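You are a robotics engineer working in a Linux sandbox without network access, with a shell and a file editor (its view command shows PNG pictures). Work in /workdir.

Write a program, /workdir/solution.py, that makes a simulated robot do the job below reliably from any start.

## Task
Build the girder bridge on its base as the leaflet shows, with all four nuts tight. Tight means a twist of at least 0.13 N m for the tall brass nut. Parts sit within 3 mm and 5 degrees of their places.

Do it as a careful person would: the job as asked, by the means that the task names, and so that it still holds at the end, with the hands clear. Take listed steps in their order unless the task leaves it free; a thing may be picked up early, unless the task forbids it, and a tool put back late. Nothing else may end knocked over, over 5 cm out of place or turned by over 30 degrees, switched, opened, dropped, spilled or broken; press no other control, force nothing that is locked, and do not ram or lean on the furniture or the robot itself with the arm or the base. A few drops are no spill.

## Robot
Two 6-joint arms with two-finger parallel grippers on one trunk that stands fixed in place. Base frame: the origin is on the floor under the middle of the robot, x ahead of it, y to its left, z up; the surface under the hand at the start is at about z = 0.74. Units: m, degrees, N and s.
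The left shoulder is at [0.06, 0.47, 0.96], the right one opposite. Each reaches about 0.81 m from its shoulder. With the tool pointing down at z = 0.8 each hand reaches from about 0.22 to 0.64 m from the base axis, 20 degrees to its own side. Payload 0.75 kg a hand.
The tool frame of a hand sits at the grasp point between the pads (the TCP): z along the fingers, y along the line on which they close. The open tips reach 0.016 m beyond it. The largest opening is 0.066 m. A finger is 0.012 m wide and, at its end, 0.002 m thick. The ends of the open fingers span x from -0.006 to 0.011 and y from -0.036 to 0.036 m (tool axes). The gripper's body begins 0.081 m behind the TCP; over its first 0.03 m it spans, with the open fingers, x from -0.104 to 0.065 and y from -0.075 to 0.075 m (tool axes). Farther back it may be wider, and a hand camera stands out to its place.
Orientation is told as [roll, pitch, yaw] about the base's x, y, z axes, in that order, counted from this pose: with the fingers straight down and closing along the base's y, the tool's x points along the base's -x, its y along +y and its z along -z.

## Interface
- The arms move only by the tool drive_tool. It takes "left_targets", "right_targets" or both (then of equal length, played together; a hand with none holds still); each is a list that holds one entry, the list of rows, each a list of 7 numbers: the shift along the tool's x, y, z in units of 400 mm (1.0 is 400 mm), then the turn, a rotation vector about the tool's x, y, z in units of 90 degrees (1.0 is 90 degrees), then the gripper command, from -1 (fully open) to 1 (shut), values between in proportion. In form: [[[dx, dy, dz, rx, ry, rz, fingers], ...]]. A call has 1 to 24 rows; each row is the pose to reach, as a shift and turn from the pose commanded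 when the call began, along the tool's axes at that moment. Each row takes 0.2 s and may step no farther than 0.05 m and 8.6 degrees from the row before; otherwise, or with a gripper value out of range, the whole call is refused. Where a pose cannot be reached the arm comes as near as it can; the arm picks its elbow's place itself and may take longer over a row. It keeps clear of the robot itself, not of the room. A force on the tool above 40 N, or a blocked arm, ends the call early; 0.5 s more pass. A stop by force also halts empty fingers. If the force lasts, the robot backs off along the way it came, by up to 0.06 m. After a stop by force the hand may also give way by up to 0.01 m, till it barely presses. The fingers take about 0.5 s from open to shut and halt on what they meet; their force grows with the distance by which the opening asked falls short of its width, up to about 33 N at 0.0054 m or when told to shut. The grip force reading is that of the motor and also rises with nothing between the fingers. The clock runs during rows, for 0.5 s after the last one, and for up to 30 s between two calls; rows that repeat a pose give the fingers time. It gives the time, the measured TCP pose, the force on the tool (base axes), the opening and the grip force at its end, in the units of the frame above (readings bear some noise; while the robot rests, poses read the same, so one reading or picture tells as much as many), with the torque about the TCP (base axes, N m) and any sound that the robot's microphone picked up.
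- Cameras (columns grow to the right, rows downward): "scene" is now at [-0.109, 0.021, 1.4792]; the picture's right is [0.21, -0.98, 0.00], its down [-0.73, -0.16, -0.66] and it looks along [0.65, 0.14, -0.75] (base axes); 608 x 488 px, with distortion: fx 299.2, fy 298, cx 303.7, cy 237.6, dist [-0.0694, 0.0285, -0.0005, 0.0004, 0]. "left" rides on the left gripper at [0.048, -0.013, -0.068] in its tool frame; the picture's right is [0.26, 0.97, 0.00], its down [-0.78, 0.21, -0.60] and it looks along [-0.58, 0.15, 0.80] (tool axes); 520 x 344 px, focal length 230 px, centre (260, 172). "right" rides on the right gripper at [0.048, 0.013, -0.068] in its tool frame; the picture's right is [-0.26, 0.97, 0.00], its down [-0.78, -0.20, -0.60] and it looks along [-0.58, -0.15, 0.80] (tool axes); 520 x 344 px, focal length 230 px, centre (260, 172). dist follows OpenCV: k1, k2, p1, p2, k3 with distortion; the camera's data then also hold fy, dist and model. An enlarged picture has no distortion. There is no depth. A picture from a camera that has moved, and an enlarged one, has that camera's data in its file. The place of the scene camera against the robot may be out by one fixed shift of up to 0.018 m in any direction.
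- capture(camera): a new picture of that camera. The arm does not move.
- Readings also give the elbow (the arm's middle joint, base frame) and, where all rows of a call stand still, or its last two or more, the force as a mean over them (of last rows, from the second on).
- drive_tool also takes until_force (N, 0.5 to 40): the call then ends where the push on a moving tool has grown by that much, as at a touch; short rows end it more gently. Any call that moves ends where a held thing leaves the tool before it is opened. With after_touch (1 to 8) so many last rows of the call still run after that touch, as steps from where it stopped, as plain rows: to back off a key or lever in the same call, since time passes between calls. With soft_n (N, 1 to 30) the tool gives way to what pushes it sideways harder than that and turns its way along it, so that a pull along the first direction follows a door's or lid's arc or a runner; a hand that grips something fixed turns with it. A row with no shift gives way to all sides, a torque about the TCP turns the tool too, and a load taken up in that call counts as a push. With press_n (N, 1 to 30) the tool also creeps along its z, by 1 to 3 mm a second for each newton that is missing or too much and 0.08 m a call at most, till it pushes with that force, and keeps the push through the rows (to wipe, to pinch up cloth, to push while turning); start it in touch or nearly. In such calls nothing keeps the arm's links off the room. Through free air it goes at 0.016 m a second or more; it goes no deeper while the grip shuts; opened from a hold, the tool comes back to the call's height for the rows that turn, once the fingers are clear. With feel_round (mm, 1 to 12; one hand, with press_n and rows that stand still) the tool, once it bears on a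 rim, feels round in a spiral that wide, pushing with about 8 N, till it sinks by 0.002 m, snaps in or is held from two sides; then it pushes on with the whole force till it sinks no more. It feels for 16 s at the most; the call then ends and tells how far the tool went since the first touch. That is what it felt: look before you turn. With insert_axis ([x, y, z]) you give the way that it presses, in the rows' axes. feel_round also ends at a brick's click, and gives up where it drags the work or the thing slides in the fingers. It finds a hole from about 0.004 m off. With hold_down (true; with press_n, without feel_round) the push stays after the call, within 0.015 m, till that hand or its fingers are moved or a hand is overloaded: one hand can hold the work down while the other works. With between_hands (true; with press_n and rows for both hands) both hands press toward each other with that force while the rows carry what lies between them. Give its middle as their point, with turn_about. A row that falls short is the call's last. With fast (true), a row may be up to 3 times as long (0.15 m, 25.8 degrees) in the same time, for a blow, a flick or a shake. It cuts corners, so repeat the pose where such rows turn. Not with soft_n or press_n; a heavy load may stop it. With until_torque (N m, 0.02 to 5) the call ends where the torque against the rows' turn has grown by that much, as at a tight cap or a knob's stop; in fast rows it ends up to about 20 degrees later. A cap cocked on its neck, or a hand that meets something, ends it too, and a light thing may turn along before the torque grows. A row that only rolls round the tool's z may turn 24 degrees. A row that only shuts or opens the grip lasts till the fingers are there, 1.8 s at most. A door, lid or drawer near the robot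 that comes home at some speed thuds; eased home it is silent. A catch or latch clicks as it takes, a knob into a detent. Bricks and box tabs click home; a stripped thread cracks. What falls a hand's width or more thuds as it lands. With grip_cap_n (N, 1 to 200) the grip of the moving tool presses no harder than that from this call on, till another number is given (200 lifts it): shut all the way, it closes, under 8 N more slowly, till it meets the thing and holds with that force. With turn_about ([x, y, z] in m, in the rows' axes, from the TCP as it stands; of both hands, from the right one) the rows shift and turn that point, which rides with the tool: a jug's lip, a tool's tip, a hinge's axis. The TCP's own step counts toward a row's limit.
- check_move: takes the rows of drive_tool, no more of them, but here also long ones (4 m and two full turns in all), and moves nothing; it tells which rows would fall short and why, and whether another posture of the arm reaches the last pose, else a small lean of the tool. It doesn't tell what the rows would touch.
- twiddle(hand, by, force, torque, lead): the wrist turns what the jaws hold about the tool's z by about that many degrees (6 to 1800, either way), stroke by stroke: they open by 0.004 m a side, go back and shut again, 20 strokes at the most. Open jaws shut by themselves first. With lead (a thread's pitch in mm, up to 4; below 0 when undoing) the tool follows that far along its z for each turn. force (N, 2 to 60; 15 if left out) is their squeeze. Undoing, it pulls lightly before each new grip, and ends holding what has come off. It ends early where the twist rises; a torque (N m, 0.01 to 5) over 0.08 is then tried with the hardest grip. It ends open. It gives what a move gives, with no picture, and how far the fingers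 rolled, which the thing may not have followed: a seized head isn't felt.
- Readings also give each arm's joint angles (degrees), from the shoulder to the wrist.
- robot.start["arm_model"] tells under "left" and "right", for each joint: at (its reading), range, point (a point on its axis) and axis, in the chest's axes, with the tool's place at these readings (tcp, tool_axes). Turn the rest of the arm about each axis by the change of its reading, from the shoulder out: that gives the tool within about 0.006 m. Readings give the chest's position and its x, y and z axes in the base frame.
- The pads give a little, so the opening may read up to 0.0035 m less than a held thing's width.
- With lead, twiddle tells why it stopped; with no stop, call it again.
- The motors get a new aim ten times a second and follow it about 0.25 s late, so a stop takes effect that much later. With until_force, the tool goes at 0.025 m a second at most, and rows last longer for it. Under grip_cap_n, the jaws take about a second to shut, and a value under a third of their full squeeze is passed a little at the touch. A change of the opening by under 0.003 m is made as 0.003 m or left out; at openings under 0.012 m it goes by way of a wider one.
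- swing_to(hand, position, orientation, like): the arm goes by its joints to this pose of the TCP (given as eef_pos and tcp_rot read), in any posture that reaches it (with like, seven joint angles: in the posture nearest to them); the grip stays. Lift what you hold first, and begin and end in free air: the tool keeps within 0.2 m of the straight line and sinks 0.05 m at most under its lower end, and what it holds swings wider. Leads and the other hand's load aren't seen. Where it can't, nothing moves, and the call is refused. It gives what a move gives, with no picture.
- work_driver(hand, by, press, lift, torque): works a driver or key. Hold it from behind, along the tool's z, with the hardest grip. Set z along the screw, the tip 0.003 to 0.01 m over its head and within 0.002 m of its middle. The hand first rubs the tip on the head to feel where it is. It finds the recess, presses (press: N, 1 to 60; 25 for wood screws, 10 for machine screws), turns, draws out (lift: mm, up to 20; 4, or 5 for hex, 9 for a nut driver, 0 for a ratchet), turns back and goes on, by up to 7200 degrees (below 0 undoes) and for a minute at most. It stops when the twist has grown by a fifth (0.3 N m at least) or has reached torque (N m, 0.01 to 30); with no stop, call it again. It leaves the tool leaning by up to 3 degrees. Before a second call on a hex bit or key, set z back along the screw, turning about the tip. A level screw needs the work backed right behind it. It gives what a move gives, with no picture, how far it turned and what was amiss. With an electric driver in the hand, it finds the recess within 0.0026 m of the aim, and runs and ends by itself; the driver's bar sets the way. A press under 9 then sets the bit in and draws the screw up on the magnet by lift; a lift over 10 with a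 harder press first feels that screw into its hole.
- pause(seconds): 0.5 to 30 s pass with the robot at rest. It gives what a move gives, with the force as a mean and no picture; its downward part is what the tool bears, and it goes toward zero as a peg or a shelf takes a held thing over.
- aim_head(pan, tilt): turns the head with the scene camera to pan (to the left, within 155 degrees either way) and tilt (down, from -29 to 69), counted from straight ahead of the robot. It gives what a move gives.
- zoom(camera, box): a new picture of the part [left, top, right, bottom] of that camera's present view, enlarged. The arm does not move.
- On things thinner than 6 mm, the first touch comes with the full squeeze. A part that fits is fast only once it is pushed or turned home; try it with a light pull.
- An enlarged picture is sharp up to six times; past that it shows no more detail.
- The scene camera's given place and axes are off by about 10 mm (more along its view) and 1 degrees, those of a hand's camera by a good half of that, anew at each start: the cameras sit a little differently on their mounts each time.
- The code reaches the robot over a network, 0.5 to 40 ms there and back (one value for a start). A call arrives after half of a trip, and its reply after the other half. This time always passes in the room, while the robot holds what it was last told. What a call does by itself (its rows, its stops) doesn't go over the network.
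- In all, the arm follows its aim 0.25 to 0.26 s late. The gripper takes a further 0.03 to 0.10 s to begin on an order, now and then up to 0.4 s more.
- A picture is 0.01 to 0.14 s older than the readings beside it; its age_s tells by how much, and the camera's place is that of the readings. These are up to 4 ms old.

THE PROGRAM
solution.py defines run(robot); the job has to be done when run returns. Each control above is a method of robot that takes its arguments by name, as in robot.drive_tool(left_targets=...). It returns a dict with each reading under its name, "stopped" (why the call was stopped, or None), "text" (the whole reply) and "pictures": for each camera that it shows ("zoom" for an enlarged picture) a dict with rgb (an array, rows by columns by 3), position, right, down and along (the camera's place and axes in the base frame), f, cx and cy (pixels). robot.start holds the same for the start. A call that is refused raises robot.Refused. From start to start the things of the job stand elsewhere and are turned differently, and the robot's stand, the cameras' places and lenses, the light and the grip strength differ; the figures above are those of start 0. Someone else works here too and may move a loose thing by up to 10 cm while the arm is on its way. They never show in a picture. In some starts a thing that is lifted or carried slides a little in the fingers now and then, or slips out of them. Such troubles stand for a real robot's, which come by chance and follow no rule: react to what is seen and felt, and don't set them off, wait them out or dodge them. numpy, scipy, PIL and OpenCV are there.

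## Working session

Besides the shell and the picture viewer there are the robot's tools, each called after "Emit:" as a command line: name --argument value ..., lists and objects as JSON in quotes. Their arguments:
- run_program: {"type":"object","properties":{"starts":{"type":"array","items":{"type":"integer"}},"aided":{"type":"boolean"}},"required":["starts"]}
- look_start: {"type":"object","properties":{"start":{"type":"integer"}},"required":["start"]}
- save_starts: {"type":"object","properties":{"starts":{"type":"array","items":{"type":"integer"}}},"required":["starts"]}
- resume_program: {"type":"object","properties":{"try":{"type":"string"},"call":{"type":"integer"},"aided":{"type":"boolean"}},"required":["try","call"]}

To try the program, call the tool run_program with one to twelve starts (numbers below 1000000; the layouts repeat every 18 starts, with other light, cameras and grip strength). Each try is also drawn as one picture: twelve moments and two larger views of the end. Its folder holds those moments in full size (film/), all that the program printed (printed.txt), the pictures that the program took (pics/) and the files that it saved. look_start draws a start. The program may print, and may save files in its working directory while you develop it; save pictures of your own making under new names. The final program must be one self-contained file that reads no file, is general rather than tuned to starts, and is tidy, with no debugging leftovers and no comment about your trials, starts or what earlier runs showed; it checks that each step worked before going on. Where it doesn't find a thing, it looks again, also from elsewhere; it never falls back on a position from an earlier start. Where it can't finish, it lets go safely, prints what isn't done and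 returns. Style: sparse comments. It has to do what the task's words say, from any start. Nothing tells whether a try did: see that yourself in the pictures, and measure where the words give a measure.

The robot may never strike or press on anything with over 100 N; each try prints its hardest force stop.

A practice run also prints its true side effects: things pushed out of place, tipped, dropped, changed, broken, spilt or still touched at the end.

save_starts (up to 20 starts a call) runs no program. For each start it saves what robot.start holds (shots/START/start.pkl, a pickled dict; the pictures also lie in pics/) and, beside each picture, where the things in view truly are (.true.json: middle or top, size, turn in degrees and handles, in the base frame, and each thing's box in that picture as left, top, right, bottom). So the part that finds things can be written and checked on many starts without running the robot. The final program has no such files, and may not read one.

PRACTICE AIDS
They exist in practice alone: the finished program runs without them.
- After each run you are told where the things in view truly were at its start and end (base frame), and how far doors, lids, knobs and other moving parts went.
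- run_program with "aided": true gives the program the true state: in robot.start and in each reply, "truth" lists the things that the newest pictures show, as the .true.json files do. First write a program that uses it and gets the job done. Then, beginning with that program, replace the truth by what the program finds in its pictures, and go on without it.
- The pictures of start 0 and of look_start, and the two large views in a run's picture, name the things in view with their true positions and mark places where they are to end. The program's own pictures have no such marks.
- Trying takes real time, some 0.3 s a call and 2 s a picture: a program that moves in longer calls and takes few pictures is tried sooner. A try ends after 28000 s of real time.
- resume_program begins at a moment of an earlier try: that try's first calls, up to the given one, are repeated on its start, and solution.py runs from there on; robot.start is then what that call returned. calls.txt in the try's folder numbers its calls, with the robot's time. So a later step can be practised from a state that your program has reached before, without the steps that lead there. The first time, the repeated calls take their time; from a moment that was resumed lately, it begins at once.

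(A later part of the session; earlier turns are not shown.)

View /workdir/v/a.png

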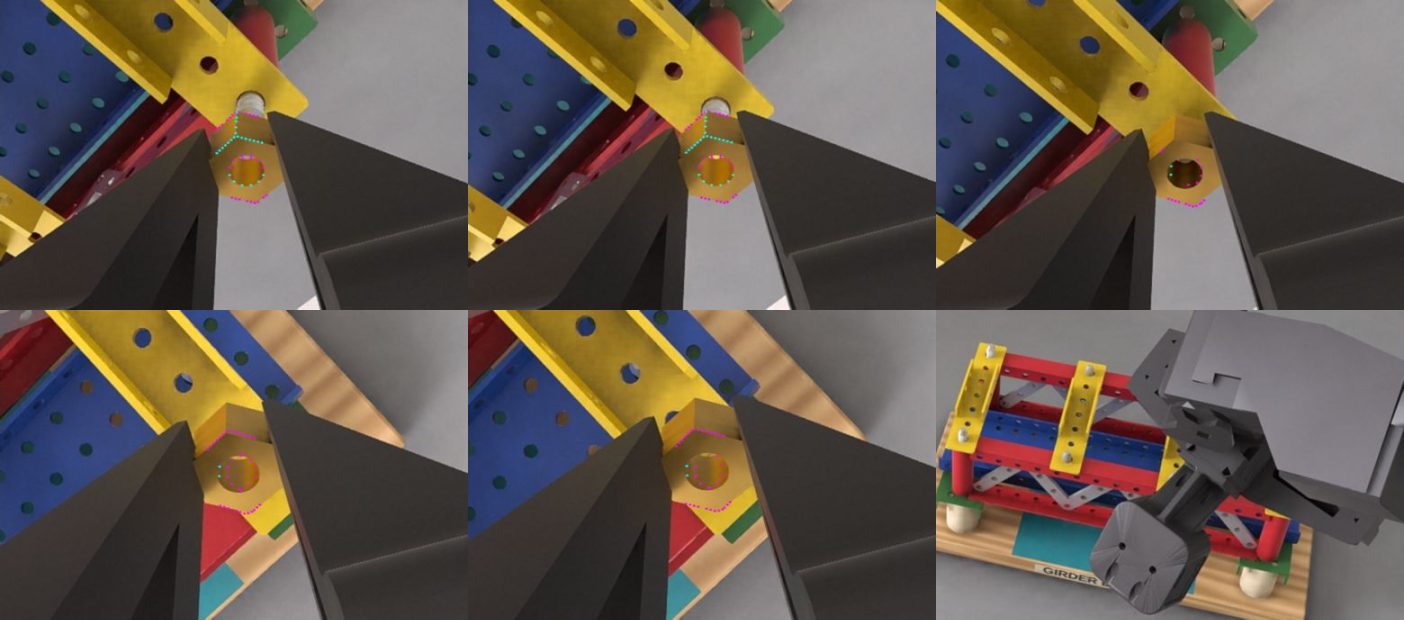

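```bash
cd /workdir && ls && wc -l src/* && cat src/a_kin.py src/b_vision.py
```

```text
__pycache__
bridge.py
build.sh
cal.pkl
calx.pkl
dev.py
dev0.py
dev1.py
geo.pkl
geo.py
geofit.pkl
geofit2.pkl
kin.py
lay.py
lg.sh
mont.py
pics
runs
shots
solution.py
src
start0
t1.py
t10.py
t11.py
t12.py
t13.py
t14.py
t15.py
t16.py
t17.py
t18.py
t19.py
t2.py
t20.py
t21.py
t22.py
t3.py
t4.py
t5.py
t6.py
t7.py
t8.py
t9.py
v
vis.py
  119 src/a_kin.py
  301 src/b_vision.py
  131 src/c_parts.py
  181 src/d_room.py
  351 src/e_arm.py
  195 src/f_plan.py
  312 src/g_hands.py
   82 src/h_job.py
 1672 total
"""Builds the girder bridge: finds the parts, calibrates both arms on the base, seats each part by sight, runs the nuts down."""
from itertools import product

import cv2
import numpy as np
from scipy import ndimage
from scipy.linalg import block_diag
from scipy.optimize import least_squares
from scipy.spatial import ConvexHull
from scipy.spatial.transform import Rotation as Rot

MM, DEG = 0.001, np.pi / 180
TABLE = 0.74


class Trouble(Exception):
    """A step did not work out."""


# ---------------------------------------------------------------- poses and arm kinematics

DOWN = np.diag([-1.0, 1.0, -1.0])
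FLANGE = np.array([[0.0, 0, 1], [0, 1, 0], [-1, 0, 0]])
UPPER_ARM, KINK, FOREARM, HAND = np.hypot(0.06, 0.3), np.arctan2(0.06, 0.3), 0.3, 0.1998


def spin(axis, angle):
    c, s = np.cos(angle), np.sin(angle)
    i, j = (axis + 1) % 3, (axis + 2) % 3
    R = np.zeros(np.shape(angle) + (3, 3))
    R[..., axis, axis] = 1
    R[..., i, i] = R[..., j, j] = c
    R[..., j, i], R[..., i, j] = s, -s
    return R


def pose(R=np.eye(3), p=(0, 0, 0)):
    R, p = np.asarray(R, float), np.asarray(p, float)
    T = np.zeros(np.broadcast_shapes(R.shape[:-2], p.shape[:-1]) + (4, 4))
    T[..., :3, :3], T[..., :3, 3], T[..., 3, 3] = R, p, 1
    return T


def flat(x, y, z, yaw=0.0):
    return pose(spin(2, yaw), np.stack(np.broadcast_arrays(x, y, z), -1))


def up(height):
    return flat(0, 0, height)


def heading(T):
    return np.arctan2(T[..., 1, 0], T[..., 0, 0])


def inv(T):
    Rt = np.swapaxes(T[..., :3, :3], -1, -2)
    return pose(Rt, -(Rt @ T[..., :3, 3:])[..., 0])


def apply(T, P):
    if np.ndim(P) == 1:
        return T[..., :3, :3] @ P + T[..., :3, 3]
    return P @ np.swapaxes(T[..., :3, :3], -1, -2) + T[..., None, :3, 3]


def place(balls, T):
    """Balls (x, y, z, radius) carried to each of these poses."""
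    P = apply(T, balls[..., :3])
    return np.concatenate([P, np.broadcast_to(balls[..., 3:], P.shape[:-1] + (1,))], -1)


def offset(T):
    """A pose as six numbers: shift and rotation vector."""
    return np.concatenate([T[..., :3, 3], Rot.from_matrix(T[..., :3, :3]).as_rotvec()], -1)


def nudge(d):
    return pose(Rot.from_rotvec(d[..., 3:]).as_matrix(), d[..., :3])


def sigma(shift, turn):
    """Six standard deviations, from mm and degrees."""
    return np.r_[np.broadcast_to(shift, 3) * MM, np.broadcast_to(turn, 3) * DEG]


def shoulder(side):
    return np.array([0.06, 0.47 * side, 0.96])


def elbow(q, side):
    R = spin(2, -side * q[..., 0]) @ spin(1, q[..., 1])
    return pose(R @ spin(1, q[..., 2] - np.pi / 2), shoulder(side) + R @ [0.06, 0, 0.3])


def forward(q, side):
    E = elbow(q, side)
    R = E[..., :3, :3] @ spin(0, -side * q[..., 3]) @ spin(1, q[..., 4]) @ spin(0, -side * q[..., 5]) @ FLANGE
    return pose(R, E[..., :3, 3] + FOREARM * E[..., :3, 0] + HAND * R[..., 2])


def inverse(T, side):
    """Joint angles with the elbow up and the wrist bent down; NaN out of reach."""
    w = T[..., :3, 3] - HAND * T[..., :3, 2] - shoulder(side)
    r = np.hypot(w[..., 0], w[..., 1])
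    d = np.hypot(r, w[..., 2])
    with np.errstate(invalid='ignore'):
        lift = np.arccos((UPPER_ARM ** 2 + d * d - FOREARM ** 2) / (2 * UPPER_ARM * d))
        bend = np.arccos((UPPER_ARM ** 2 + FOREARM ** 2 - d * d) / (2 * UPPER_ARM * FOREARM))
    azimuth = np.arctan2(w[..., 1], w[..., 0])
    q2 = np.pi / 2 - np.arctan2(w[..., 2], r) - lift - KINK
    q3 = np.pi + KINK - bend
    M = np.swapaxes(spin(2, azimuth) @ spin(1, q2 + q3 - np.pi / 2), -1, -2) @ T[..., :3, :3] @ FLANGE.T
    q4 = np.arctan2(M[..., 1, 0], -M[..., 2, 0])
    q5 = np.arccos(np.clip(M[..., 0, 0], -1, 1))
    q6 = np.arctan2(M[..., 0, 1], M[..., 0, 2])
    return np.stack([-side * azimuth, q2, q3, -side * q4, q5, -side * q6], -1)


# ---------------------------------------------------------------- fitting solid models to pictures

# hue (degrees), its tolerance, least and most saturation, in white-balanced log-chroma
COLOURS = {'teal': (-154, 22, 0.22, 2.0), 'wood': (-6, 16, 0.2, 0.75), 'cream': (-12, 28, 0.085, 0.33),
           'green': (-96, 24, 0.14, 2.0), 'blue': (172, 18, 0.25, 2.0), 'red': (34, 16, 0.3, 2.0),
           'yellow': (-23, 13, 0.5, 3.0), 'brass': (-15, 14, 0.27, 1.0), 'grey': None}
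NAMES = list(COLOURS)
GREY = NAMES.index('grey')
OPPONENT = (np.array([[1, 0, -1], [1, -2, 1]]) / np.sqrt([[2], [6]])).T.astype(np.float32)


def box(x, y, z):
    x, y = [v if np.ndim(v) else (-v / 2, v / 2) for v in (x, y)]
    return np.array([(i, j, k) for i in x for j in y for k in z], float)


def lathe(rings, at=(0, 0), n=24):
    """Vertices of a turned solid from (diameter, height) rings; n = 6 gives a hexagon by its width across flats."""
    grow = 2 / np.sqrt(3) if n == 6 else 1 + (np.pi / n) ** 2 / 4
    return np.array([(at[0] + grow * d / 2 * np.cos(t), at[1] + grow * d / 2 * np.sin(t), z)
                     for d, z in rings for t in np.arange(n) * 2 * np.pi / n])


class Shape:
    """Convex solids (vertices in mm, colour) with holes (solid, x, y, z0, z1, diameter), cut into short edges."""

    def __init__(self, solids, holes=(), step=2.0):
        rows, planes, self.first = [], [], []
        for i, (V, _) in enumerate(solids):
            hull = ConvexHull(V)
            eq = hull.equations
            self.first.append(sum(map(len, planes)))
            planes.append(np.unique(eq.round(6), axis=0))
            for f, (tri, near) in enumerate(zip(hull.simplices, hull.neighbors)):
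                for j, g in enumerate(near):
                    bend = eq[f, :3] @ eq[g, :3]
                    if g > f and bend < 0.9999:
                        a, b = V[np.delete(tri, j)]
                        n = int(np.linalg.norm(b - a) / step) + 1
                        rows += [(*(a + (b - a) * (k + 0.5) / n), *(b - a) / n, *eq[f, :3], *eq[g, :3], 0, bend < 0.8, i)
                                 for k in range(n)]
        for i, x, y, z0, z1, d in holes:
            for t in np.arange(12) * np.pi / 6:
                c, s = np.cos(t), np.sin(t)
                rows += [(x + c * d / 2, y + s * d / 2, z, -s * d / 4, c * d / 4, 0, 0, 0, way, -c, -s, 0,
                          (z1 - z0) / d, z1 - z0 > d, i) for z, way in ((z0, -1), (z1, 1))]
        E = np.array(rows, float)
        self.at, self.along, self.n1, self.n2 = E[:, :3] * MM, E[:, 3:6] * MM, E[:, 6:9], E[:, 9:12]
        self.depth, self.crease, self.owner = E[:, 12], E[:, 13] > 0, E[:, 14].astype(int)
        self.solids = [(V * MM, NAMES.index(colour)) for V, colour in solids]
        self.colour = np.array([colour for _, colour in self.solids])[self.owner]
        self.lot = np.arange(len(E)) * 0.6180339887 % 1
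        self.planes = (np.vstack(planes) * [1, 1, 1, MM]).astype(np.float32)
        self.low, self.high = self.at.min(0), self.at.max(0)
        self.middle, self.radius = (self.low + self.high) / 2, np.linalg.norm(self.high - self.low) / 2
        self.corners = box(*zip(self.low, self.high))
        rim = self.at[self.depth == 0]
        self.skin = rim[np.unique((rim / (6 * MM)).round(), axis=0, return_index=True)[1]]

    def hides(self, P, eye, margin):
        """For each point and solid: does the solid stand between the point and the eye?"""
        N, d = self.planes[:, :3].T, self.planes[:, 3] - np.float32(margin)
        a, b = P.astype(np.float32) @ N + d, eye.astype(np.float32) @ N + d
        with np.errstate(divide='ignore', invalid='ignore'):
            t = a / (a - b)
        enter = np.maximum.reduceat(np.where(a > 0, np.where(b > 0, 2, t), 0), self.first, axis=1)
        leave = np.minimum.reduceat(np.where(b > 0, t, 1), self.first, axis=1)
        return enter < leave


def sample(image, uv):
    return cv2.remap(image, np.float32(uv), None, cv2.INTER_LINEAR, borderMode=cv2.BORDER_REPLICATE)


class Picture:
    """An undistorted picture; `told` is the camera's pose as the robot gives it, `grey` the tint of the table."""

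    def __init__(self, data, grey=None):
        self.f, self.centre = data['f'], np.array([data['cx'], data['cy']]) - 0.5
        U, _, V = np.linalg.svd(np.array([data['right'], data['down'], data['along']]).T)
        self.told = pose(U @ V, data['position'])
        self.rgb = cv2.GaussianBlur(np.asarray(data['rgb'], np.float32), (0, 0), 0.7)
        self.size = np.array(self.rgb.shape[1::-1])
        tint = np.log(self.rgb + 8) @ OPPONENT
        if grey is None:
            pale = tint[::3, ::3][self.rgb[::3, ::3].mean(2) > 55]
            grey = np.zeros(2)
            for width in (0.25, 0.1, 0.05):
                near = pale[np.linalg.norm(pale - grey, axis=1) < width]
                grey = np.median(near, 0) if len(near) > 50 else grey
        self.grey = grey
        tint -= np.float32(grey)
        self.hue, self.sat = np.degrees(np.arctan2(tint[..., 1], tint[..., 0])), np.hypot(tint[..., 0], tint[..., 1])
        self.maps = {}

    def likeness(self, colour):
        if colour not in self.maps:
            if colour == GREY:
                m = np.clip((0.22 - self.sat) / 0.1, 0, 1)
            else:
                hue, tolerance, least, most = COLOURS[NAMES[colour]]
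                m = 1 / (1 + np.square(np.square(((self.hue - hue + 180) % 360 - 180) / tolerance)))
                m *= np.clip((self.sat / least - 0.6) / 0.8, 0, 1) * np.clip((1.2 - self.sat / most) / 0.4, 0, 1)
                if NAMES[colour] == 'cream':  # overexposure washes it out
                    m = np.maximum(m, np.clip((self.rgb[..., :2].max(2) - 240) / 10, 0, 1) * self.likeness(GREY))
            self.maps[colour] = m.astype(np.float32)
        return self.maps[colour]

    def project(self, P):
        return self.f * P[..., :2] / np.maximum(P[..., 2:], 0.01) + self.centre

    def ground(self, cam, uv, height):
        """Where the rays through these pixels meet a level plane."""
        ray = np.concatenate([(np.asarray(uv) - self.centre) / self.f, np.ones(np.shape(uv)[:-1] + (1,))], -1) @ cam[:3, :3].T
        return cam[:3, 3] + ray * (height - cam[2, 3]) / np.minimum(ray[..., 2:], -0.05)

    def edges(self, uv, normal, colour, outline, reach):
        """The three likeliest edges along each normal: offsets (px) and scores."""
        grid = uv[:, None] + np.arange(-reach - 4, reach + 5)[:, None] * normal[:, None]
        side = normal[:, None, ::-1] * [1.3, -1.3]
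        rgb = sum(sample(self.rgb, grid + k * side) for k in (-1, 0, 1)) / 3
        d = rgb[:, 2:] - rgb[:, :-2]
        slope = np.sqrt(d.mean(2) ** 2 + 2 * ((d @ OPPONENT) ** 2).sum(2))
        like = np.zeros(grid.shape[:2], np.float32)
        for c in np.unique(colour):
            like[colour == c] = sample(self.likeness(c), grid[colour == c])
        g, before, after = slope[:, 3:-3], slope[:, 2:-4], slope[:, 4:-2]
        inner, outer = np.maximum(like[:, 2:-6], like[:, 1:-7]), np.minimum(like[:, 6:-2], like[:, 7:-1])
        strength = g / (g + 0.12 * rgb[:, 4:-4].mean(2) + 2)
        score = strength * inner * np.where((outline & (colour != GREY))[:, None], 1 - 0.8 * outer, 0.5)
        score *= (g >= before) & (g > after) & (strength > 0.2)
        best = np.argsort(-score, 1)[:, :3]
        g, before, after, score = (np.take_along_axis(v, best, 1) for v in (g, before, after, score))
        return best - reach + np.clip((after - before) / (2 * (2 * g - before - after) + 1e-6), -0.5, 0.5), score


def stitch(tiles):
    """One picture from enlargements of the same view."""
    f = tiles[0]['f']
    spans = np.array([(np.array([(0, 0), t['rgb'].shape[1::-1]]) - [t['cx'], t['cy']]) * f / t['f'] for t in tiles])
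    low = spans[:, 0].min(0)
    size = tuple(np.ceil(spans[:, 1].max(0) - low).astype(int))
    total = np.zeros(size[::-1] + (4,), np.float32)
    for tile, span in zip(tiles, spans):
        k = f / tile['f']
        weight = np.outer(*[np.minimum(np.arange(n) + 1, n - np.arange(n)).clip(0, 20) for n in tile['rgb'].shape[:2]])[..., None]
        total += cv2.warpAffine(np.float32(np.dstack([tile['rgb'] * weight, weight])), np.c_[k * np.eye(2), span[0] - low + (k - 1) / 2], size)
    return dict(tiles[0], rgb=total[..., :3] / np.maximum(total[..., 3:], 1e-6), cx=-low[0], cy=-low[1])


def chain(poses, links):
    T = np.eye(4)
    for link in links:
        T = T @ (poses[link] if isinstance(link, str) else link)
    return T


def visible(pic, cam, shape, T, screens, holes=True, spacing=5.0):
    """Edge samples of a shape that the camera should see: index, pixel, outward normal, whether on the outline."""
    M = inv(cam) @ T
    eye = inv(M)[:3, 3]
    v = eye - shape.at
    far = np.linalg.norm(v, axis=1)
    a, b = (shape.n1 * v).sum(1) / far, (shape.n2 * v).sum(1) / far
    outline = (a * b < 0) & ((a > 0) | (-a * b >= shape.depth * (1 - a * a)))
    i = np.flatnonzero(outline | (shape.crease & (a > 0.15) & (b > 0.15)) if holes else outline & (shape.depth == 0))
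    P = apply(M, shape.at[i])
    uv = pic.project(P)
    t = pic.project(P + 0.01 * shape.along[i] @ M[:3, :3].T) - uv
    keep = (P[:, 2] > 0.02) & np.all((uv > 4) & (uv < pic.size - 5), 1) & (shape.lot[i] * spacing < 100 * np.linalg.norm(t, axis=1))
    i, P, uv, t = i[keep], P[keep], uv[keep], t[keep]
    hidden = shape.hides(shape.at[i], eye, -0.1 * MM)
    hidden[np.arange(len(i)), shape.owner[i]] = False
    keep = ~hidden.any(1)
    X = apply(T, shape.at[i])
    sight = X - cam[:3, 3]
    sight /= np.linalg.norm(sight, axis=1, keepdims=True)
    for other, To, margin in screens:
        if To is not T:
            c = apply(To, other.middle) - cam[:3, 3]
            k = np.flatnonzero(keep & (c @ c - (sight @ c) ** 2 < (other.radius + 0.01) ** 2))
            if len(k):
                back = inv(To)
                keep[k] = ~other.hides(apply(back, X[k]), apply(back, cam[:3, 3]), margin).any(1)
    i, P, uv, t = i[keep], P[keep], uv[keep], t[keep]
    normal = t[:, ::-1] * [1, -1] / np.linalg.norm(t, axis=1, keepdims=True)
    out = pic.project(P + 1e-4 * (shape.n1[i] + shape.n2[i]) @ M[:3, :3].T) - uv
    return i, uv, normal * np.where((out * normal).sum(1) < 0, -1, 1)[:, None], outline[i]


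def fit(views, bodies, screens, poses, free, search):
    """Moves the free poses till the bodies' edges lie on the pictures' edges.

    A chain is a list of poses and of names in `poses`. views: (picture, chain); bodies: {name: (shape, chain)};
    screens: (shape, chain, margin), which only hide; free: {name: its prior's sigmas or covariance}; search: radii (mm), coarse to fine.
    Returns the poses, their covariances and, for each body and for all (None), the share of the outline that was found.
    """
    start, poses = poses, dict(poses)
    slot = {name: slice(6 * k, 6 * k + 6) for k, name in enumerate(free)}
    free = {name: spread if spread.ndim == 2 else np.diag(spread ** 2) for name, spread in free.items()}
    prior = np.linalg.inv(block_diag(*free.values()))
    for radius in search:
        placed = {name: chain(poses, links) for name, (_, links) in bodies.items()}
        blinds = [(shape, chain(poses, links), margin) for shape, links, margin in screens]
        blinds += [(bodies[name][0], T, -0.1 * MM) for name, T in placed.items()]
        blocks = []
        for pic, mount in views:
            cam = chain(poses, mount)
            for n, (name, (shape, links)) in enumerate(bodies.items()):
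                i, uv, normal, outline = visible(pic, cam, shape, placed[name], blinds, radius < 3.5)
                if len(i) < 3:
                    continue
                X = apply(placed[name], shape.at[i])
                P = apply(inv(cam), X)
                reach = int(np.clip(pic.f * radius * MM / np.median(P[:, 2]), 3, 60))
                found, score = pic.edges(uv, normal, shape.colour[i], outline, reach)
                pull = np.c_[normal, -(normal * P[:, :2]).sum(1) / P[:, 2]] * (pic.f / P[:, 2:]) @ cam[:3, :3].T
                J = np.zeros((len(i), len(prior)))
                for sign, path in ((1, links), (-1, mount)):
                    for k, link in enumerate(path):
                        if isinstance(link, str) and link in slot:
                            W = chain(poses, path[:k + 1])
                            J[:, slot[link]] += sign * np.c_[pull @ W[:3, :3], np.cross(X - W[:3, 3], pull) @ W[:3, :3]]
                coloured = outline & (shape.colour[i] != GREY) & (shape.depth[i] < 1)
                telling = coloured if coloured.sum() > 12 else outline
                blocks.append((J, found, score, np.full(len(i), reach), np.full(len(i), 1 / (1 + len(i) / 60)), np.where(telling, n, -1)))
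        if not blocks:
            return poses, free, dict.fromkeys([None, *bodies], 0.0)
        J, found, score, reach, share, owner = (np.concatenate(v) for v in zip(*blocks))
        drift = np.concatenate([offset(inv(start[name]) @ poses[name]) for name in free])
        step = np.zeros(len(prior))
        for shrink in (0.6, 0.6, 0.45, 0.35, 0.25, 0.2, 0.15, 0.15):
            width = np.maximum(reach * shrink, 0.7)[:, None]
            w = score * np.exp(-0.5 * ((found - (J @ step)[:, None]) / width) ** 2)
            w /= w.sum(1, keepdims=True) + 0.15
            w *= share[:, None] / (0.7 * width) ** 2
            H = (J.T * w.sum(1)) @ J + prior
            step = np.linalg.solve(H, J.T @ (w * found).sum(1) - prior @ drift)
        for name in free:
            poses[name] = poses[name] @ nudge(step[slot[name]])
    hit = ((np.abs(found - (J @ step)[:, None]) < np.maximum(1.5, 0.35 * reach)[:, None]) & (score > 0.05)).any(1)
    C = np.linalg.inv(H)
    counted = {None: owner >= 0, **{name: owner == n for n, name in enumerate(bodies)}}
    return poses, {name: C[slot[name], slot[name]] for name in free}, {name: hit[k].sum() / max(k.sum(), 12) for name, k in counted.items()}


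def paint(pic, cam, bodies, scale=1.0, whole=False):
    """Colour labels (-1 for none) of (shape, pose) bodies as the camera would see them, and the label image's corner."""
    solids = sorted(((apply(T, V), colour) for shape, T in bodies for V, colour in shape.solids), key=lambda s: s[0][:, 2].max())
    back = inv(cam)
    outlines = [((pic.project(apply(back, V)) + 0.5) * scale - 0.5, colour) for V, colour in solids if apply(back, V)[:, 2].min() > 0.005]
    corner, size = np.zeros(2, int), np.round(pic.size * scale).astype(int)
    if not whole and outlines:
        uv = np.vstack([uv for uv, _ in outlines]).clip(-size, 2 * size)
        corner = np.floor(uv.min(0)).astype(int) - 5
        size = np.ceil(uv.max(0)).astype(int) + 6 - corner
    labels = np.full(size[::-1], -1, np.int16)
    for uv, colour in outlines:
        cv2.fillConvexPoly(labels, cv2.convexHull(np.int32((uv - corner).clip(-3e4, 3e4) * 16)), colour, cv2.LINE_8, 4)
    return labels, corner


def match(pic, cam, bodies, guesses, known, slack):
    """Slides the bodies' silhouette about each guessed pose, by up to `slack`; gives the best score and pose.

    `known` marks the pixels that other things are known to cover.
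    """
    middle = apply(guesses[0] @ bodies[0][1], bodies[0][0].middle)
    per_metre = pic.f / max(apply(inv(cam), middle)[2], 0.03)
    scale = min(1.0, 40 / (per_metre * bodies[0][0].radius), 1000 / per_metre)
    pad = int(slack * per_metre * scale) + 1
    span = int(1.6 * bodies[0][0].radius * per_metre * scale) + pad + 8
    origin = ((pic.project(apply(inv(cam), middle)) + 0.5) * scale).astype(int) - span
    warp = np.c_[scale * np.eye(2), (scale - 1) / 2 - origin]
    covered = cv2.warpAffine(known, warp, (2 * span, 2 * span), borderValue=1).astype(np.float32)
    colours = {colour for shape, _ in bodies for _, colour in shape.solids} - {GREY}
    like = {c: cv2.warpAffine(pic.likeness(c), warp, (2 * span, 2 * span)) * (1 - covered) for c in colours | {GREY}}
    strange = np.maximum(1 - covered - like[GREY], sum(like[c] for c in colours))
    best = (-1.0, guesses[0])
    for T in guesses:
        labels, corner = paint(pic, cam, [(shape, T @ at) for shape, at in bodies], scale)
        inside = (labels >= 0) & (labels != GREY)
        ring = cv2.dilate(np.uint8(inside), np.ones((11, 11))) > cv2.dilate(np.uint8(labels >= 0), np.ones((3, 3)))
        u, v = corner - origin - pad
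        window = np.s_[v:v + labels.shape[0] + 2 * pad, u:u + labels.shape[1] + 2 * pad]
        if min(u, v) < 0 or max(window[0].stop, window[1].stop) > 2 * span or not inside.any():
            continue

        def total(image, template):
            return cv2.matchTemplate(image[window], np.float32(template), cv2.TM_CCORR)

        score = sum(total(like[c], labels == c) for c in colours) / (inside.sum() - 0.75 * total(covered, inside))
        score -= 0.7 * total(strange, ring) / ring.sum()
        _, top, _, at = cv2.minMaxLoc(score)
        if top > best[0]:
            here = apply(T @ bodies[0][1], bodies[0][0].middle)
            there = pic.ground(cam, pic.project(apply(inv(cam), here)) + (np.array(at) - pad) / scale, here[2])
            best = (top, pose(p=there - here) @ T)
    return best
```

```bash
cd /workdir && cat src/c_parts.py src/d_room.py
```

```text
# ---------------------------------------------------------------- the kit and the gripper (mm; origin at the bottom middle, x along the length)

ROD_X, ROD_Y, PIN_X, PITCH, TOP = 101.6, 38.1, 33.87, 12.7, 15.6
BOTH = (-1, 1)
RODS = [(a * ROD_X, b * ROD_Y) for a in BOTH for b in BOTH]
PAD = np.array([2.5, 0, 16]) * MM
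# sections of a finger: z, its span in x, and its span in y beyond half the opening
FINGER = np.array([(16, -3.5, 8.5, 0, 2), (-52, -26, 31, 6.5, 26), (-81, -18, 23, 6, 28)])


def hand_shape(opening):
    half = opening / 2 / MM
    fingers = [np.vstack([box((x0, x1), (s * (half + y0), s * (half + y1)), (z,)) for z, x0, x1, y0, y1 in FINGER]) for s in BOTH]
    body = [box(54, 156, (-104, -81)), box((-115, 30), 70, (-160, -100)), lathe([(90, -240), (90, -150)], n=8)]
    return Shape([(V, 'grey') for V in fingers + body], step=200)


FOREARM_SHAPE = Shape([(box((-30, 330), 80, (-35, 35)), 'grey')], step=400)


def finger_skin():
    points = []
    for z in (16, 13, 9, 4, -2, -9, -17, -26, -35, -44, -52, -62, -72):
        x0, x1, y0, y1 = (np.interp(-z, -FINGER[:, 0], column) for column in FINGER.T[1:])
        points += [(x, y, z, 0.02 * (16 - z)) for x in np.linspace(x0, x1, int((x1 - x0) / 7) + 2) for y in (y0, y1)]
        points += [(x, y, z, 0.02 * (16 - z)) for x in (x0, x1) for y in np.linspace(y0, y1, int((y1 - y0) / 8) + 2)[1:-1]]
    return np.array(points) * MM


SKIN = finger_skin()
# balls (x, y, z, radius) that fill the rail, the camera, the motor, the depth camera and the wrist
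BODY = np.array([(x, y, -92, 12) for x in (-15, 0, 15) for y in range(-66, 67, 12)] + [(54, y, -76, 14) for y in (-13, 0, 13)]
                + [(x, y, -122, 24) for x in (-30, 0) for y in (-15, 15)] + [(x, 0, z, 28) for x in (-65, -90) for z in (-122, -138)]
                + [(0, 0, z, 40) for z in (-160, -185, -210)]) * MM
HAND_BALLS = np.vstack([SKIN, SKIN * [1, -1, 1, 1], BODY])
SLIDES = np.outer(np.repeat([1, -1, 0], [len(SKIN), len(SKIN), len(BODY)]), [0, 1, 0, 0])


def gripper(opening):
    """The gripper as balls (x, y, z, radius) in the tool frame, for each opening."""
    return HAND_BALLS + np.asarray(opening)[..., None, None] / 2 * SLIDES


def slab(length, width, low, high, x=0.0, y=0.0):
    return x, y, (low + high) / 2, length / 2, width / 2, (high - low) / 2, 0


def post(diameter, low, high, x=0.0, y=0.0):
    return x, y, (low + high) / 2, 0, 0, (high - low) / 2, diameter / 2


def pin(foot, top, at=(0, 0), cone=3.5):
    return lathe([(6, foot), (6, top - cone), (3, top)], at, 12), 'grey'


def walls(length, width, low, high, colour):
    return [(box(length, (s * width / 2, s * (width / 2 - 1.5)), (low, high)), colour) for s in BOTH]


def grips(width, heights, along=(0,), across=(0,), yaws=(0,), fetch=False):
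    """Rows of: opening, the fingertips' place, the yaw of the closing line from the part's y, the lean about it, only to fetch."""
    return [(width, x, y, z + 6 * abs(np.sin(lean * DEG)), yaw, lean, fetch)
            for z, x, y, yaw, lean in product(heights, along, across, yaws, np.arange(-45, 46, 15 if fetch else 7.5))]


class Kind:
    """A sort of part: how it looks, the room it takes, its symmetry, how it is held, and its seats (x, y, z, yaw) on the base's top."""

    def __init__(self, name, shape, blocks, symmetry=2, holds=(), seats=(), holes=(), tips=101):
        self.name, self.shape, self.colour = name, shape, shape.solids[0][1]
        self.blocks = np.float32(blocks) * np.float32(MM)
        self.turns = flat(0, 0, 0, np.arange(symmetry) * 2 * np.pi / symmetry)
        self.round = symmetry > 6
        self.seats = [flat(x * MM, y * MM, (TOP + z) * MM, yaw * DEG) for x, y, z, yaw in seats]
        self.holes, self.tips = np.array(holes) * MM, (TOP + tips) * MM
        width, x, y, z, yaw, self.leans, fetch = np.array(holds, float).reshape(-1, 7).T
        R = spin(2, yaw * DEG) @ spin(1, self.leans * DEG) @ DOWN
        self.grips = pose(R, np.c_[x, y, z] * MM - R @ (PAD * (len(holes) > 1, 1, 1)))
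        self.widths, self.firm, self.styles = width * MM, fetch == 0, self.leans + 100 * yaw + 1e5 * fetch
        self.effort = np.square(self.leans / 28) + np.square(x / 18) + 4 * fetch + 0.03 * (z - z.min(initial=99)) * (fetch == 0)
        body = place(BODY, self.grips)
        self.effort[(self.distance(body[..., :3]) - body[..., 3]).min(1) < 4 * MM] = np.inf

    def distance(self, P):
        d = np.maximum(np.abs(P[..., None, :] - self.blocks[:, :3]) - self.blocks[:, 3:6], 0)
        return np.hypot(np.maximum(np.hypot(d[..., 0], d[..., 1]) - self.blocks[:, 6], 0), d[..., 2]).min(-1)


BASE = Kind(
    'base',
    Shape([(box(270, 116, (TOP - 12, TOP)), 'wood'), (box(124, 112, (TOP, TOP + 0.2)), 'teal')]
          + [pin(TOP, TOP + 102, at, 4.5) for at in RODS], step=2.5),
    [slab(270, 116, 0, TOP)] + [post(6, TOP, TOP + 102, *at) for at in RODS])
PIER = Kind(
    'pier', Shape([(lathe([(21, 0), (22, 0.5), (22, 35.5), (21, 36)], n=36), 'cream')], [(0, 0, 0, 0, 36, 6.7)], 1.5),
    [post(22, 0, 36)], 24, grips(22, (19, 25)), [(x, y, 0, 0) for x, y in RODS], [(0, 0, 0)])
GIRDER = Kind(
    'girder',
    Shape([(box(101.6, 31.75, (10.5, 12)), 'green'), *walls(101.6, 31.75, 0, 11.8, 'green'), pin(12, 21)],
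          [(0, PITCH * (i + 0.5), s * PITCH / 2, 10.5, 12, 4) for i in range(-4, 4) for s in BOTH]
          + [(0, s * ROD_Y, 0, 10.5, 12, 6.5) for s in BOTH]),
    [slab(101.6, 31.75, 0, 12), post(6, 12, 22)], 2,
    grips(31.75, (3,), range(-36, 37, 12)) + grips(6, (13.6,), yaws=range(0, 180, 30), fetch=True),
    [(s * ROD_X, 0, 25.5, 90) for s in BOTH], [(s * ROD_Y, 0, 10.5) for s in BOTH])
DECK = Kind(
    'deck',
    Shape([(box(241.3, 50.8, (0, 1.5)), 'blue'), *walls(241.3, 50.8, 0.2, 12, 'blue')],
          [(0, PITCH * i, PITCH * j, 0, 1.5, 4) for i in range(-9, 10) for j in (-1.5, -0.5, 0.5, 1.5) if abs(i) != 8 or abs(j) > 1]
          + [(0, s * ROD_X, 0, 0, 1.5, 6.5) for s in BOTH], 3),
    [slab(241.3, 50.8, 0, 12)], 2, grips(50.8, (2.5,), range(-30, 31, 15)), [(0, 0, 37.5, 0)], [(s * ROD_X, 0, 0) for s in BOTH], 46.5)
TRUSS = Kind(
    'truss',
    Shape([(lathe([(14, 0), (14, 52)], (s * ROD_X, 0)), 'red') for s in BOTH]
          + [(box(191, 12, (42, 52)), 'red'), (box(191, 16, (0, 1.5)), 'red'), (box(191, 2, (0.2, 12)), 'red')]
          + [pin(52, 61, (s * PIN_X, 0)) for s in BOTH], [(i, s * ROD_X, 0, 0, 52, 6.8) for i, s in enumerate(BOTH)], 2.5),
    [slab(217.2, 14, 0, 52)] + [post(6, 52, 62, s * PIN_X) for s in BOTH], 2, grips(12, (43,), range(-30, 31, 15)),
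    [(0, s * ROD_Y, 37.5, 0) for s in BOTH], [(s * ROD_X, 0, 0) for s in BOTH])
TIE = Kind(
    'tie',
    Shape([(box(95.25, 19.05, (0, 1.5)), 'yellow'), *walls(44, 19.05, 0.2, 12, 'yellow')],
          [(0, PITCH * i, 0, 0, 1.5, 4) for i in range(-2, 3)] + [(0, s * ROD_Y, 0, 0, 1.5, 6.5) for s in BOTH], 1.5),
    [slab(95.25, 19.05, 0, 1.5), slab(44, 19.05, 0, 12)], 2,
    grips(19.05, (3,), (-12, 0, 12)) + grips(44, (3.5,), across=(-8.8, 8.8), yaws=(90,), fetch=True),
    [(x, 0, 89.5, 90) for x in (-ROD_X, -PIN_X, PIN_X, ROD_X)], [(s * ROD_Y, 0, 0) for s in BOTH])
NUT = Kind(
    'nut', Shape([(lathe([(13, 0), (13, 10)], n=6), 'brass')], [(0, 0, 0, 0, 10, 6.5)], 0.8),
    [post(15, 0, 10)], 6, grips(13, (2.5, 5.5)), [(x, y, 91, 0) for x, y in RODS], [(0, 0, 0)])
TURNING = np.flatnonzero(NUT.leans == 0)[-1]
KIT = (PIER, GIRDER, DECK, TRUSS, TIE, NUT)


# ---------------------------------------------------------------- what stands on the table

AREA = np.array([[0.16, -0.76], [0.92, 0.68]])
CELL, LAYERS = 4 * MM, np.arange(0, 0.3, 8 * MM)
ON_TABLE = sigma((10, 10, 0.7), (0.2, 0.2, 8))


class Part:
    """A part at a pose in the room; once it is seated, `seat` is its pose on the base."""

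    def __init__(self, kind, at):
        self.kind, self.at, self.seat, self.tight = kind, at, None, False


class Room:
    def __init__(self):
        self.base, self.parts = None, []
        self.clutter = self.floor = self.safe = None

    def set_base(self, at):
        self.base.at = at
        for part in self.seated():
            part.at = at @ part.seat

    def seated(self):
        return [part for part in self.parts if part.seat is not None]

    def loose(self, kind=None):
        return [part for part in self.parts if part.seat is None and kind in (None, part.kind)]

    def things(self, but=()):
        return [thing for thing in [self.base] + self.parts if thing not in but]

    def cells(self, balls):
        index = np.rint((balls[..., :3] - np.r_[AREA[0], TABLE]) / [CELL, CELL, LAYERS[1]]).astype(int)
        return tuple(np.moveaxis(index.clip(0, np.array(self.clutter.shape) - 1), -1, 0))

    def clutter_gap(self, balls):
        return self.clutter[self.cells(balls)] - balls[..., 3]

    def floor_gap(self, balls):
        return self.floor[self.cells(balls)[:2]]

    def gap(self, balls, but=(), limit=0.03, clutter=True):
        """For each set of balls (x, y, z, radius): the least distance, up to `limit`, to the things and the clutter."""
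        P, radius = np.float32(balls[..., :3].reshape(-1, 3)), np.float32(balls[..., 3].ravel())
        gap = np.minimum(self.clutter_gap(balls).ravel(), limit) if clutter else np.full(len(P), limit)
        low = np.flatnonzero(P[:, 2] - radius < TABLE + 0.12 + limit)
        if len(low):
            reach = radius[low].max() + limit
            span = P[low].min(0) - reach, P[low].max(0) + reach
            for thing in self.things(but):
                corners = apply(thing.at, thing.kind.shape.corners)
                first, last = corners.min(0), corners.max(0)
                if np.all(first < span[1]) and np.all(last > span[0]):
                    near = low[np.all((P[low] > first - reach) & (P[low] < last + reach), 1)]
                    gap[near] = np.minimum(gap[near], thing.kind.distance(apply(np.float32(inv(thing.at)), P[near])) - radius[near])
        return gap.reshape(balls.shape[:-1]).min(-1)

    def covered(self, pic, cam, but=(), more=()):
        """The pixels that known things cover."""
        bodies = [(thing.kind.shape, thing.at) for thing in self.things(but) if thing] + list(more)
        return np.uint8(paint(pic, cam, bodies, whole=True)[0] >= 0)

    def screens(self, but=()):
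        return [(thing.kind.shape, [thing.at], 0.5 * MM) for thing in self.things(but) if thing]

    def support(self, xy):
        """The height of the surface under a point."""
        local = apply(inv(self.base.at), np.r_[xy[:2], TABLE])
        return TABLE + TOP * MM * np.all(np.abs(local[:2]) < BASE.shape.high[:2])

    def find_base(self, pic, cam):
        """Places the base, with what is built on it, by the scene picture; gives the camera's corrected pose."""
        built = [(BASE.shape, np.eye(4))] + [(part.kind.shape, part.seat) for part in self.seated()]
        nothing = np.zeros(pic.sat.shape, np.uint8)
        if self.base:
            centres = [self.base.at[:3, 3] + (x, y, 0) for x in (-0.08, 0, 0.08) for y in (-0.08, 0, 0.08)]
        else:
            _, _, stats, middles = cv2.connectedComponentsWithStats(np.uint8(pic.likeness(NAMES.index('teal')) > 0.5))
            centres = [pic.ground(cam, middles[1 + k], TABLE + TOP * MM) for k in np.argsort(-stats[1:, 4])[:3]]
        yaws = heading(self.base.at) + np.arange(-60, 61, 4) * DEG if self.base else np.arange(-180, 0, 4) * DEG
        tries = [match(pic, cam, built, flat(x, y, TABLE, yaws), nothing, 0.045) for x, y, _ in centres]
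        score, at = max(tries, key=lambda t: t[0], default=(0, None))
        if score < 0.4:
            raise Trouble('the base is not to be seen')
        bodies = {n: (shape, ['base', seat]) for n, (shape, seat) in enumerate(built)}
        free = {'base': sigma((20, 20, 0.01), (0.01, 0.01, 5)), 'camera': sigma(0.01, 0.01) if self.base else sigma((8, 8, 15), 1)}
        poses, _, seen = fit([(pic, ['camera'])], bodies, [], {'base': at, 'camera': cam}, free, (12, 8, 6, 4, 3, 2, 2))
        if seen[0] < 0.55:
            raise Trouble('the base is not to be seen clearly')
        self.base = self.base or Part(BASE, at)
        self.set_base(poses['base'])
        return poses['camera']

    def find_parts(self, pic, cam, kind, count, blind=()):
        """Adds up to `count` loose parts of a kind that the picture shows and the room does not list yet."""
        shape, tried, found = kind.shape, {}, []
        step = 2 * np.pi if kind.round else min(15 * DEG, 5 * MM / shape.radius)
        yaws = np.arange(0, 2 * np.pi / len(kind.turns), step)
        while len(found) < count:
            known = self.covered(pic, cam, more=blind)
            mask = np.uint8(pic.likeness(kind.colour) > 0.5) & (1 - cv2.dilate(known, np.ones((3, 3))))
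            _, _, stats, middles = cv2.connectedComponentsWithStats(cv2.morphologyEx(mask, cv2.MORPH_CLOSE, np.ones((3, 3))))
            offers = []
            for stat, middle in zip(stats[1:], middles[1:]):
                if stat[4] < 20:
                    continue
                key = tuple(stat)
                if key not in tried:
                    tried[key] = self.try_blob(pic, cam, kind, yaws, middle, stat[4], known, blind)
                offers.append(key)
            best = max(offers, key=lambda key: tried[key][0], default=None)
            if best is None or tried[best][0] < 1.25:
                break
            found.append(Part(kind, tried[best][1]))
            self.parts.append(found[-1])
            tried = {key: offer for key, offer in tried.items() if offer[0] < 0.5}
        return found

    def try_blob(self, pic, cam, kind, yaws, middle, area, known, blind):
        shape = kind.shape
        x, y, _ = pic.ground(cam, middle, TABLE + shape.middle[2])
        if np.hypot(*(self.base.at[:2, 3] - (x, y))) > 0.62 or not np.all((AREA[0] < (x, y)) & ((x, y) < AREA[1])):
            return 0, None
        guesses = flat(x, y, self.support((x, y)), yaws)
        if not 0.2 < area / max((paint(pic, cam, [(shape, guesses[0])])[0] == kind.colour).sum(), 1) < 4:
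            return 0, None
        score, at = match(pic, cam, [(shape, np.eye(4))], guesses, known, 0.006 + 0.4 * shape.radius)
        if score < 0.35:
            return 0, None
        screens = self.screens() + [(other, [T], 3 * MM) for other, T in blind]
        poses, _, seen = fit([(pic, [cam])], {0: (shape, ['part'])}, screens, {'part': at}, {'part': ON_TABLE}, (5, 3, 2, 1.5))
        x, y, _ = poses['part'][:3, 3]
        at = flat(x, y, self.support((x, y)), heading(poses['part']))
        core = apply(at, kind.blocks[0, :3] + np.outer((-0.8, 0, 0.8), kind.blocks[0, 3:6] * (1, 0, 0)))
        return (score + seen[0], at) if self.gap(np.c_[core, np.zeros(3)], clutter=False) > MM else (0, None)

    def refine(self, pic, cam):
        """Corrects the scene camera by all that stands upright on the table."""
        things = dict(enumerate([self.base] + self.loose()))
        free = {n: sigma((20, 20, 0.01), (0.01, 0.01, 5)) for n in map(str, things)}
        poses = {str(n): thing.at for n, thing in things.items()}
        bodies = {n: (thing.kind.shape, [str(n)]) for n, thing in things.items()}
        poses, _, _ = fit([(pic, ['camera'])], bodies, [], dict(poses, camera=cam), dict(free, camera=sigma((6, 6, 15), 1)), (2, 2, 2))
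        for n, thing in things.items():
            thing.at = poses[str(n)]
        return poses['camera']

    def map_clutter(self, pic, cam):
        """Bounds, by their silhouettes, the things on the table that are no part of the job."""
        light = np.log(cv2.GaussianBlur(pic.rgb.mean(2), (0, 0), 1.0) + 15)
        rough = np.hypot(cv2.Sobel(light, -1, 1, 0), cv2.Sobel(light, -1, 0, 1)) / 8 * pic.f / 1000
        covered = self.covered(pic, cam)
        known, around = (cv2.dilate(covered, np.ones((n, n))) > 0 for n in (15, 41))
        light -= np.median(light[around & ~known])
        busy = np.uint8((rough > 0.04) | (cv2.blur(pic.sat, (3, 3)) > 0.2) | (light < -0.6))
        count, regions = cv2.connectedComponents(1 - cv2.dilate(busy, np.ones((3, 3))), connectivity=4)
        border = np.bincount(regions[around], minlength=count)
        plain = (border > 100) & (np.abs(np.bincount(regions[around], light[around], count)) < 0.2 * border)
        table = plain[regions] & (regions > 0)
        for thing in self.parts:
            outline = pic.project(apply(inv(cam) @ thing.at, thing.kind.shape.corners))
            known |= cv2.fillConvexPoly(np.zeros_like(busy), cv2.convexHull(np.int32(outline)), 1) > 0
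        foreign = cv2.morphologyEx(np.uint8(~table & ~known), cv2.MORPH_OPEN, np.ones((7, 7)))
        X, Y = np.meshgrid(*[np.arange(a, b, CELL) for a, b in AREA.T], indexing='ij')

        def seen(mask, height):
            uv = pic.project(apply(inv(cam), np.dstack([X, Y, np.full_like(X, TABLE + height)])))
            return cv2.remap(np.uint8(mask), np.float32(uv), None, cv2.INTER_NEAREST, borderMode=cv2.BORDER_REPLICATE) > 0

        top = cv2.fillConvexPoly(np.zeros(X.shape, np.uint8), cv2.convexHull(cv2.findNonZero(np.uint8(seen(table, 0)))), 1) > 0
        solid = np.logical_and.accumulate([top & seen(foreign, height) for height in LAYERS]).transpose(1, 2, 0)
        solid[..., 0] = solid[..., 1]
        solid[Y < min(thing.at[1, 3] for thing in self.things()) - 0.01] &= LAYERS < 0.04  # past the table's end, the wall would pass for a thing
        self.clutter = np.float32(ndimage.distance_transform_edt(~solid, sampling=(CELL, CELL, LAYERS[1])))
        self.floor = np.float32(ndimage.distance_transform_edt(top & ~seen(foreign, 0), sampling=CELL))
        if self.safe is None:  # whatever lies between things that stand on the table is table
            self.safe = ConvexHull(np.vstack([apply(thing.at, thing.kind.shape.corners * (0.9, 1, 1))[:, :2] for thing in self.things()])).equations
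```

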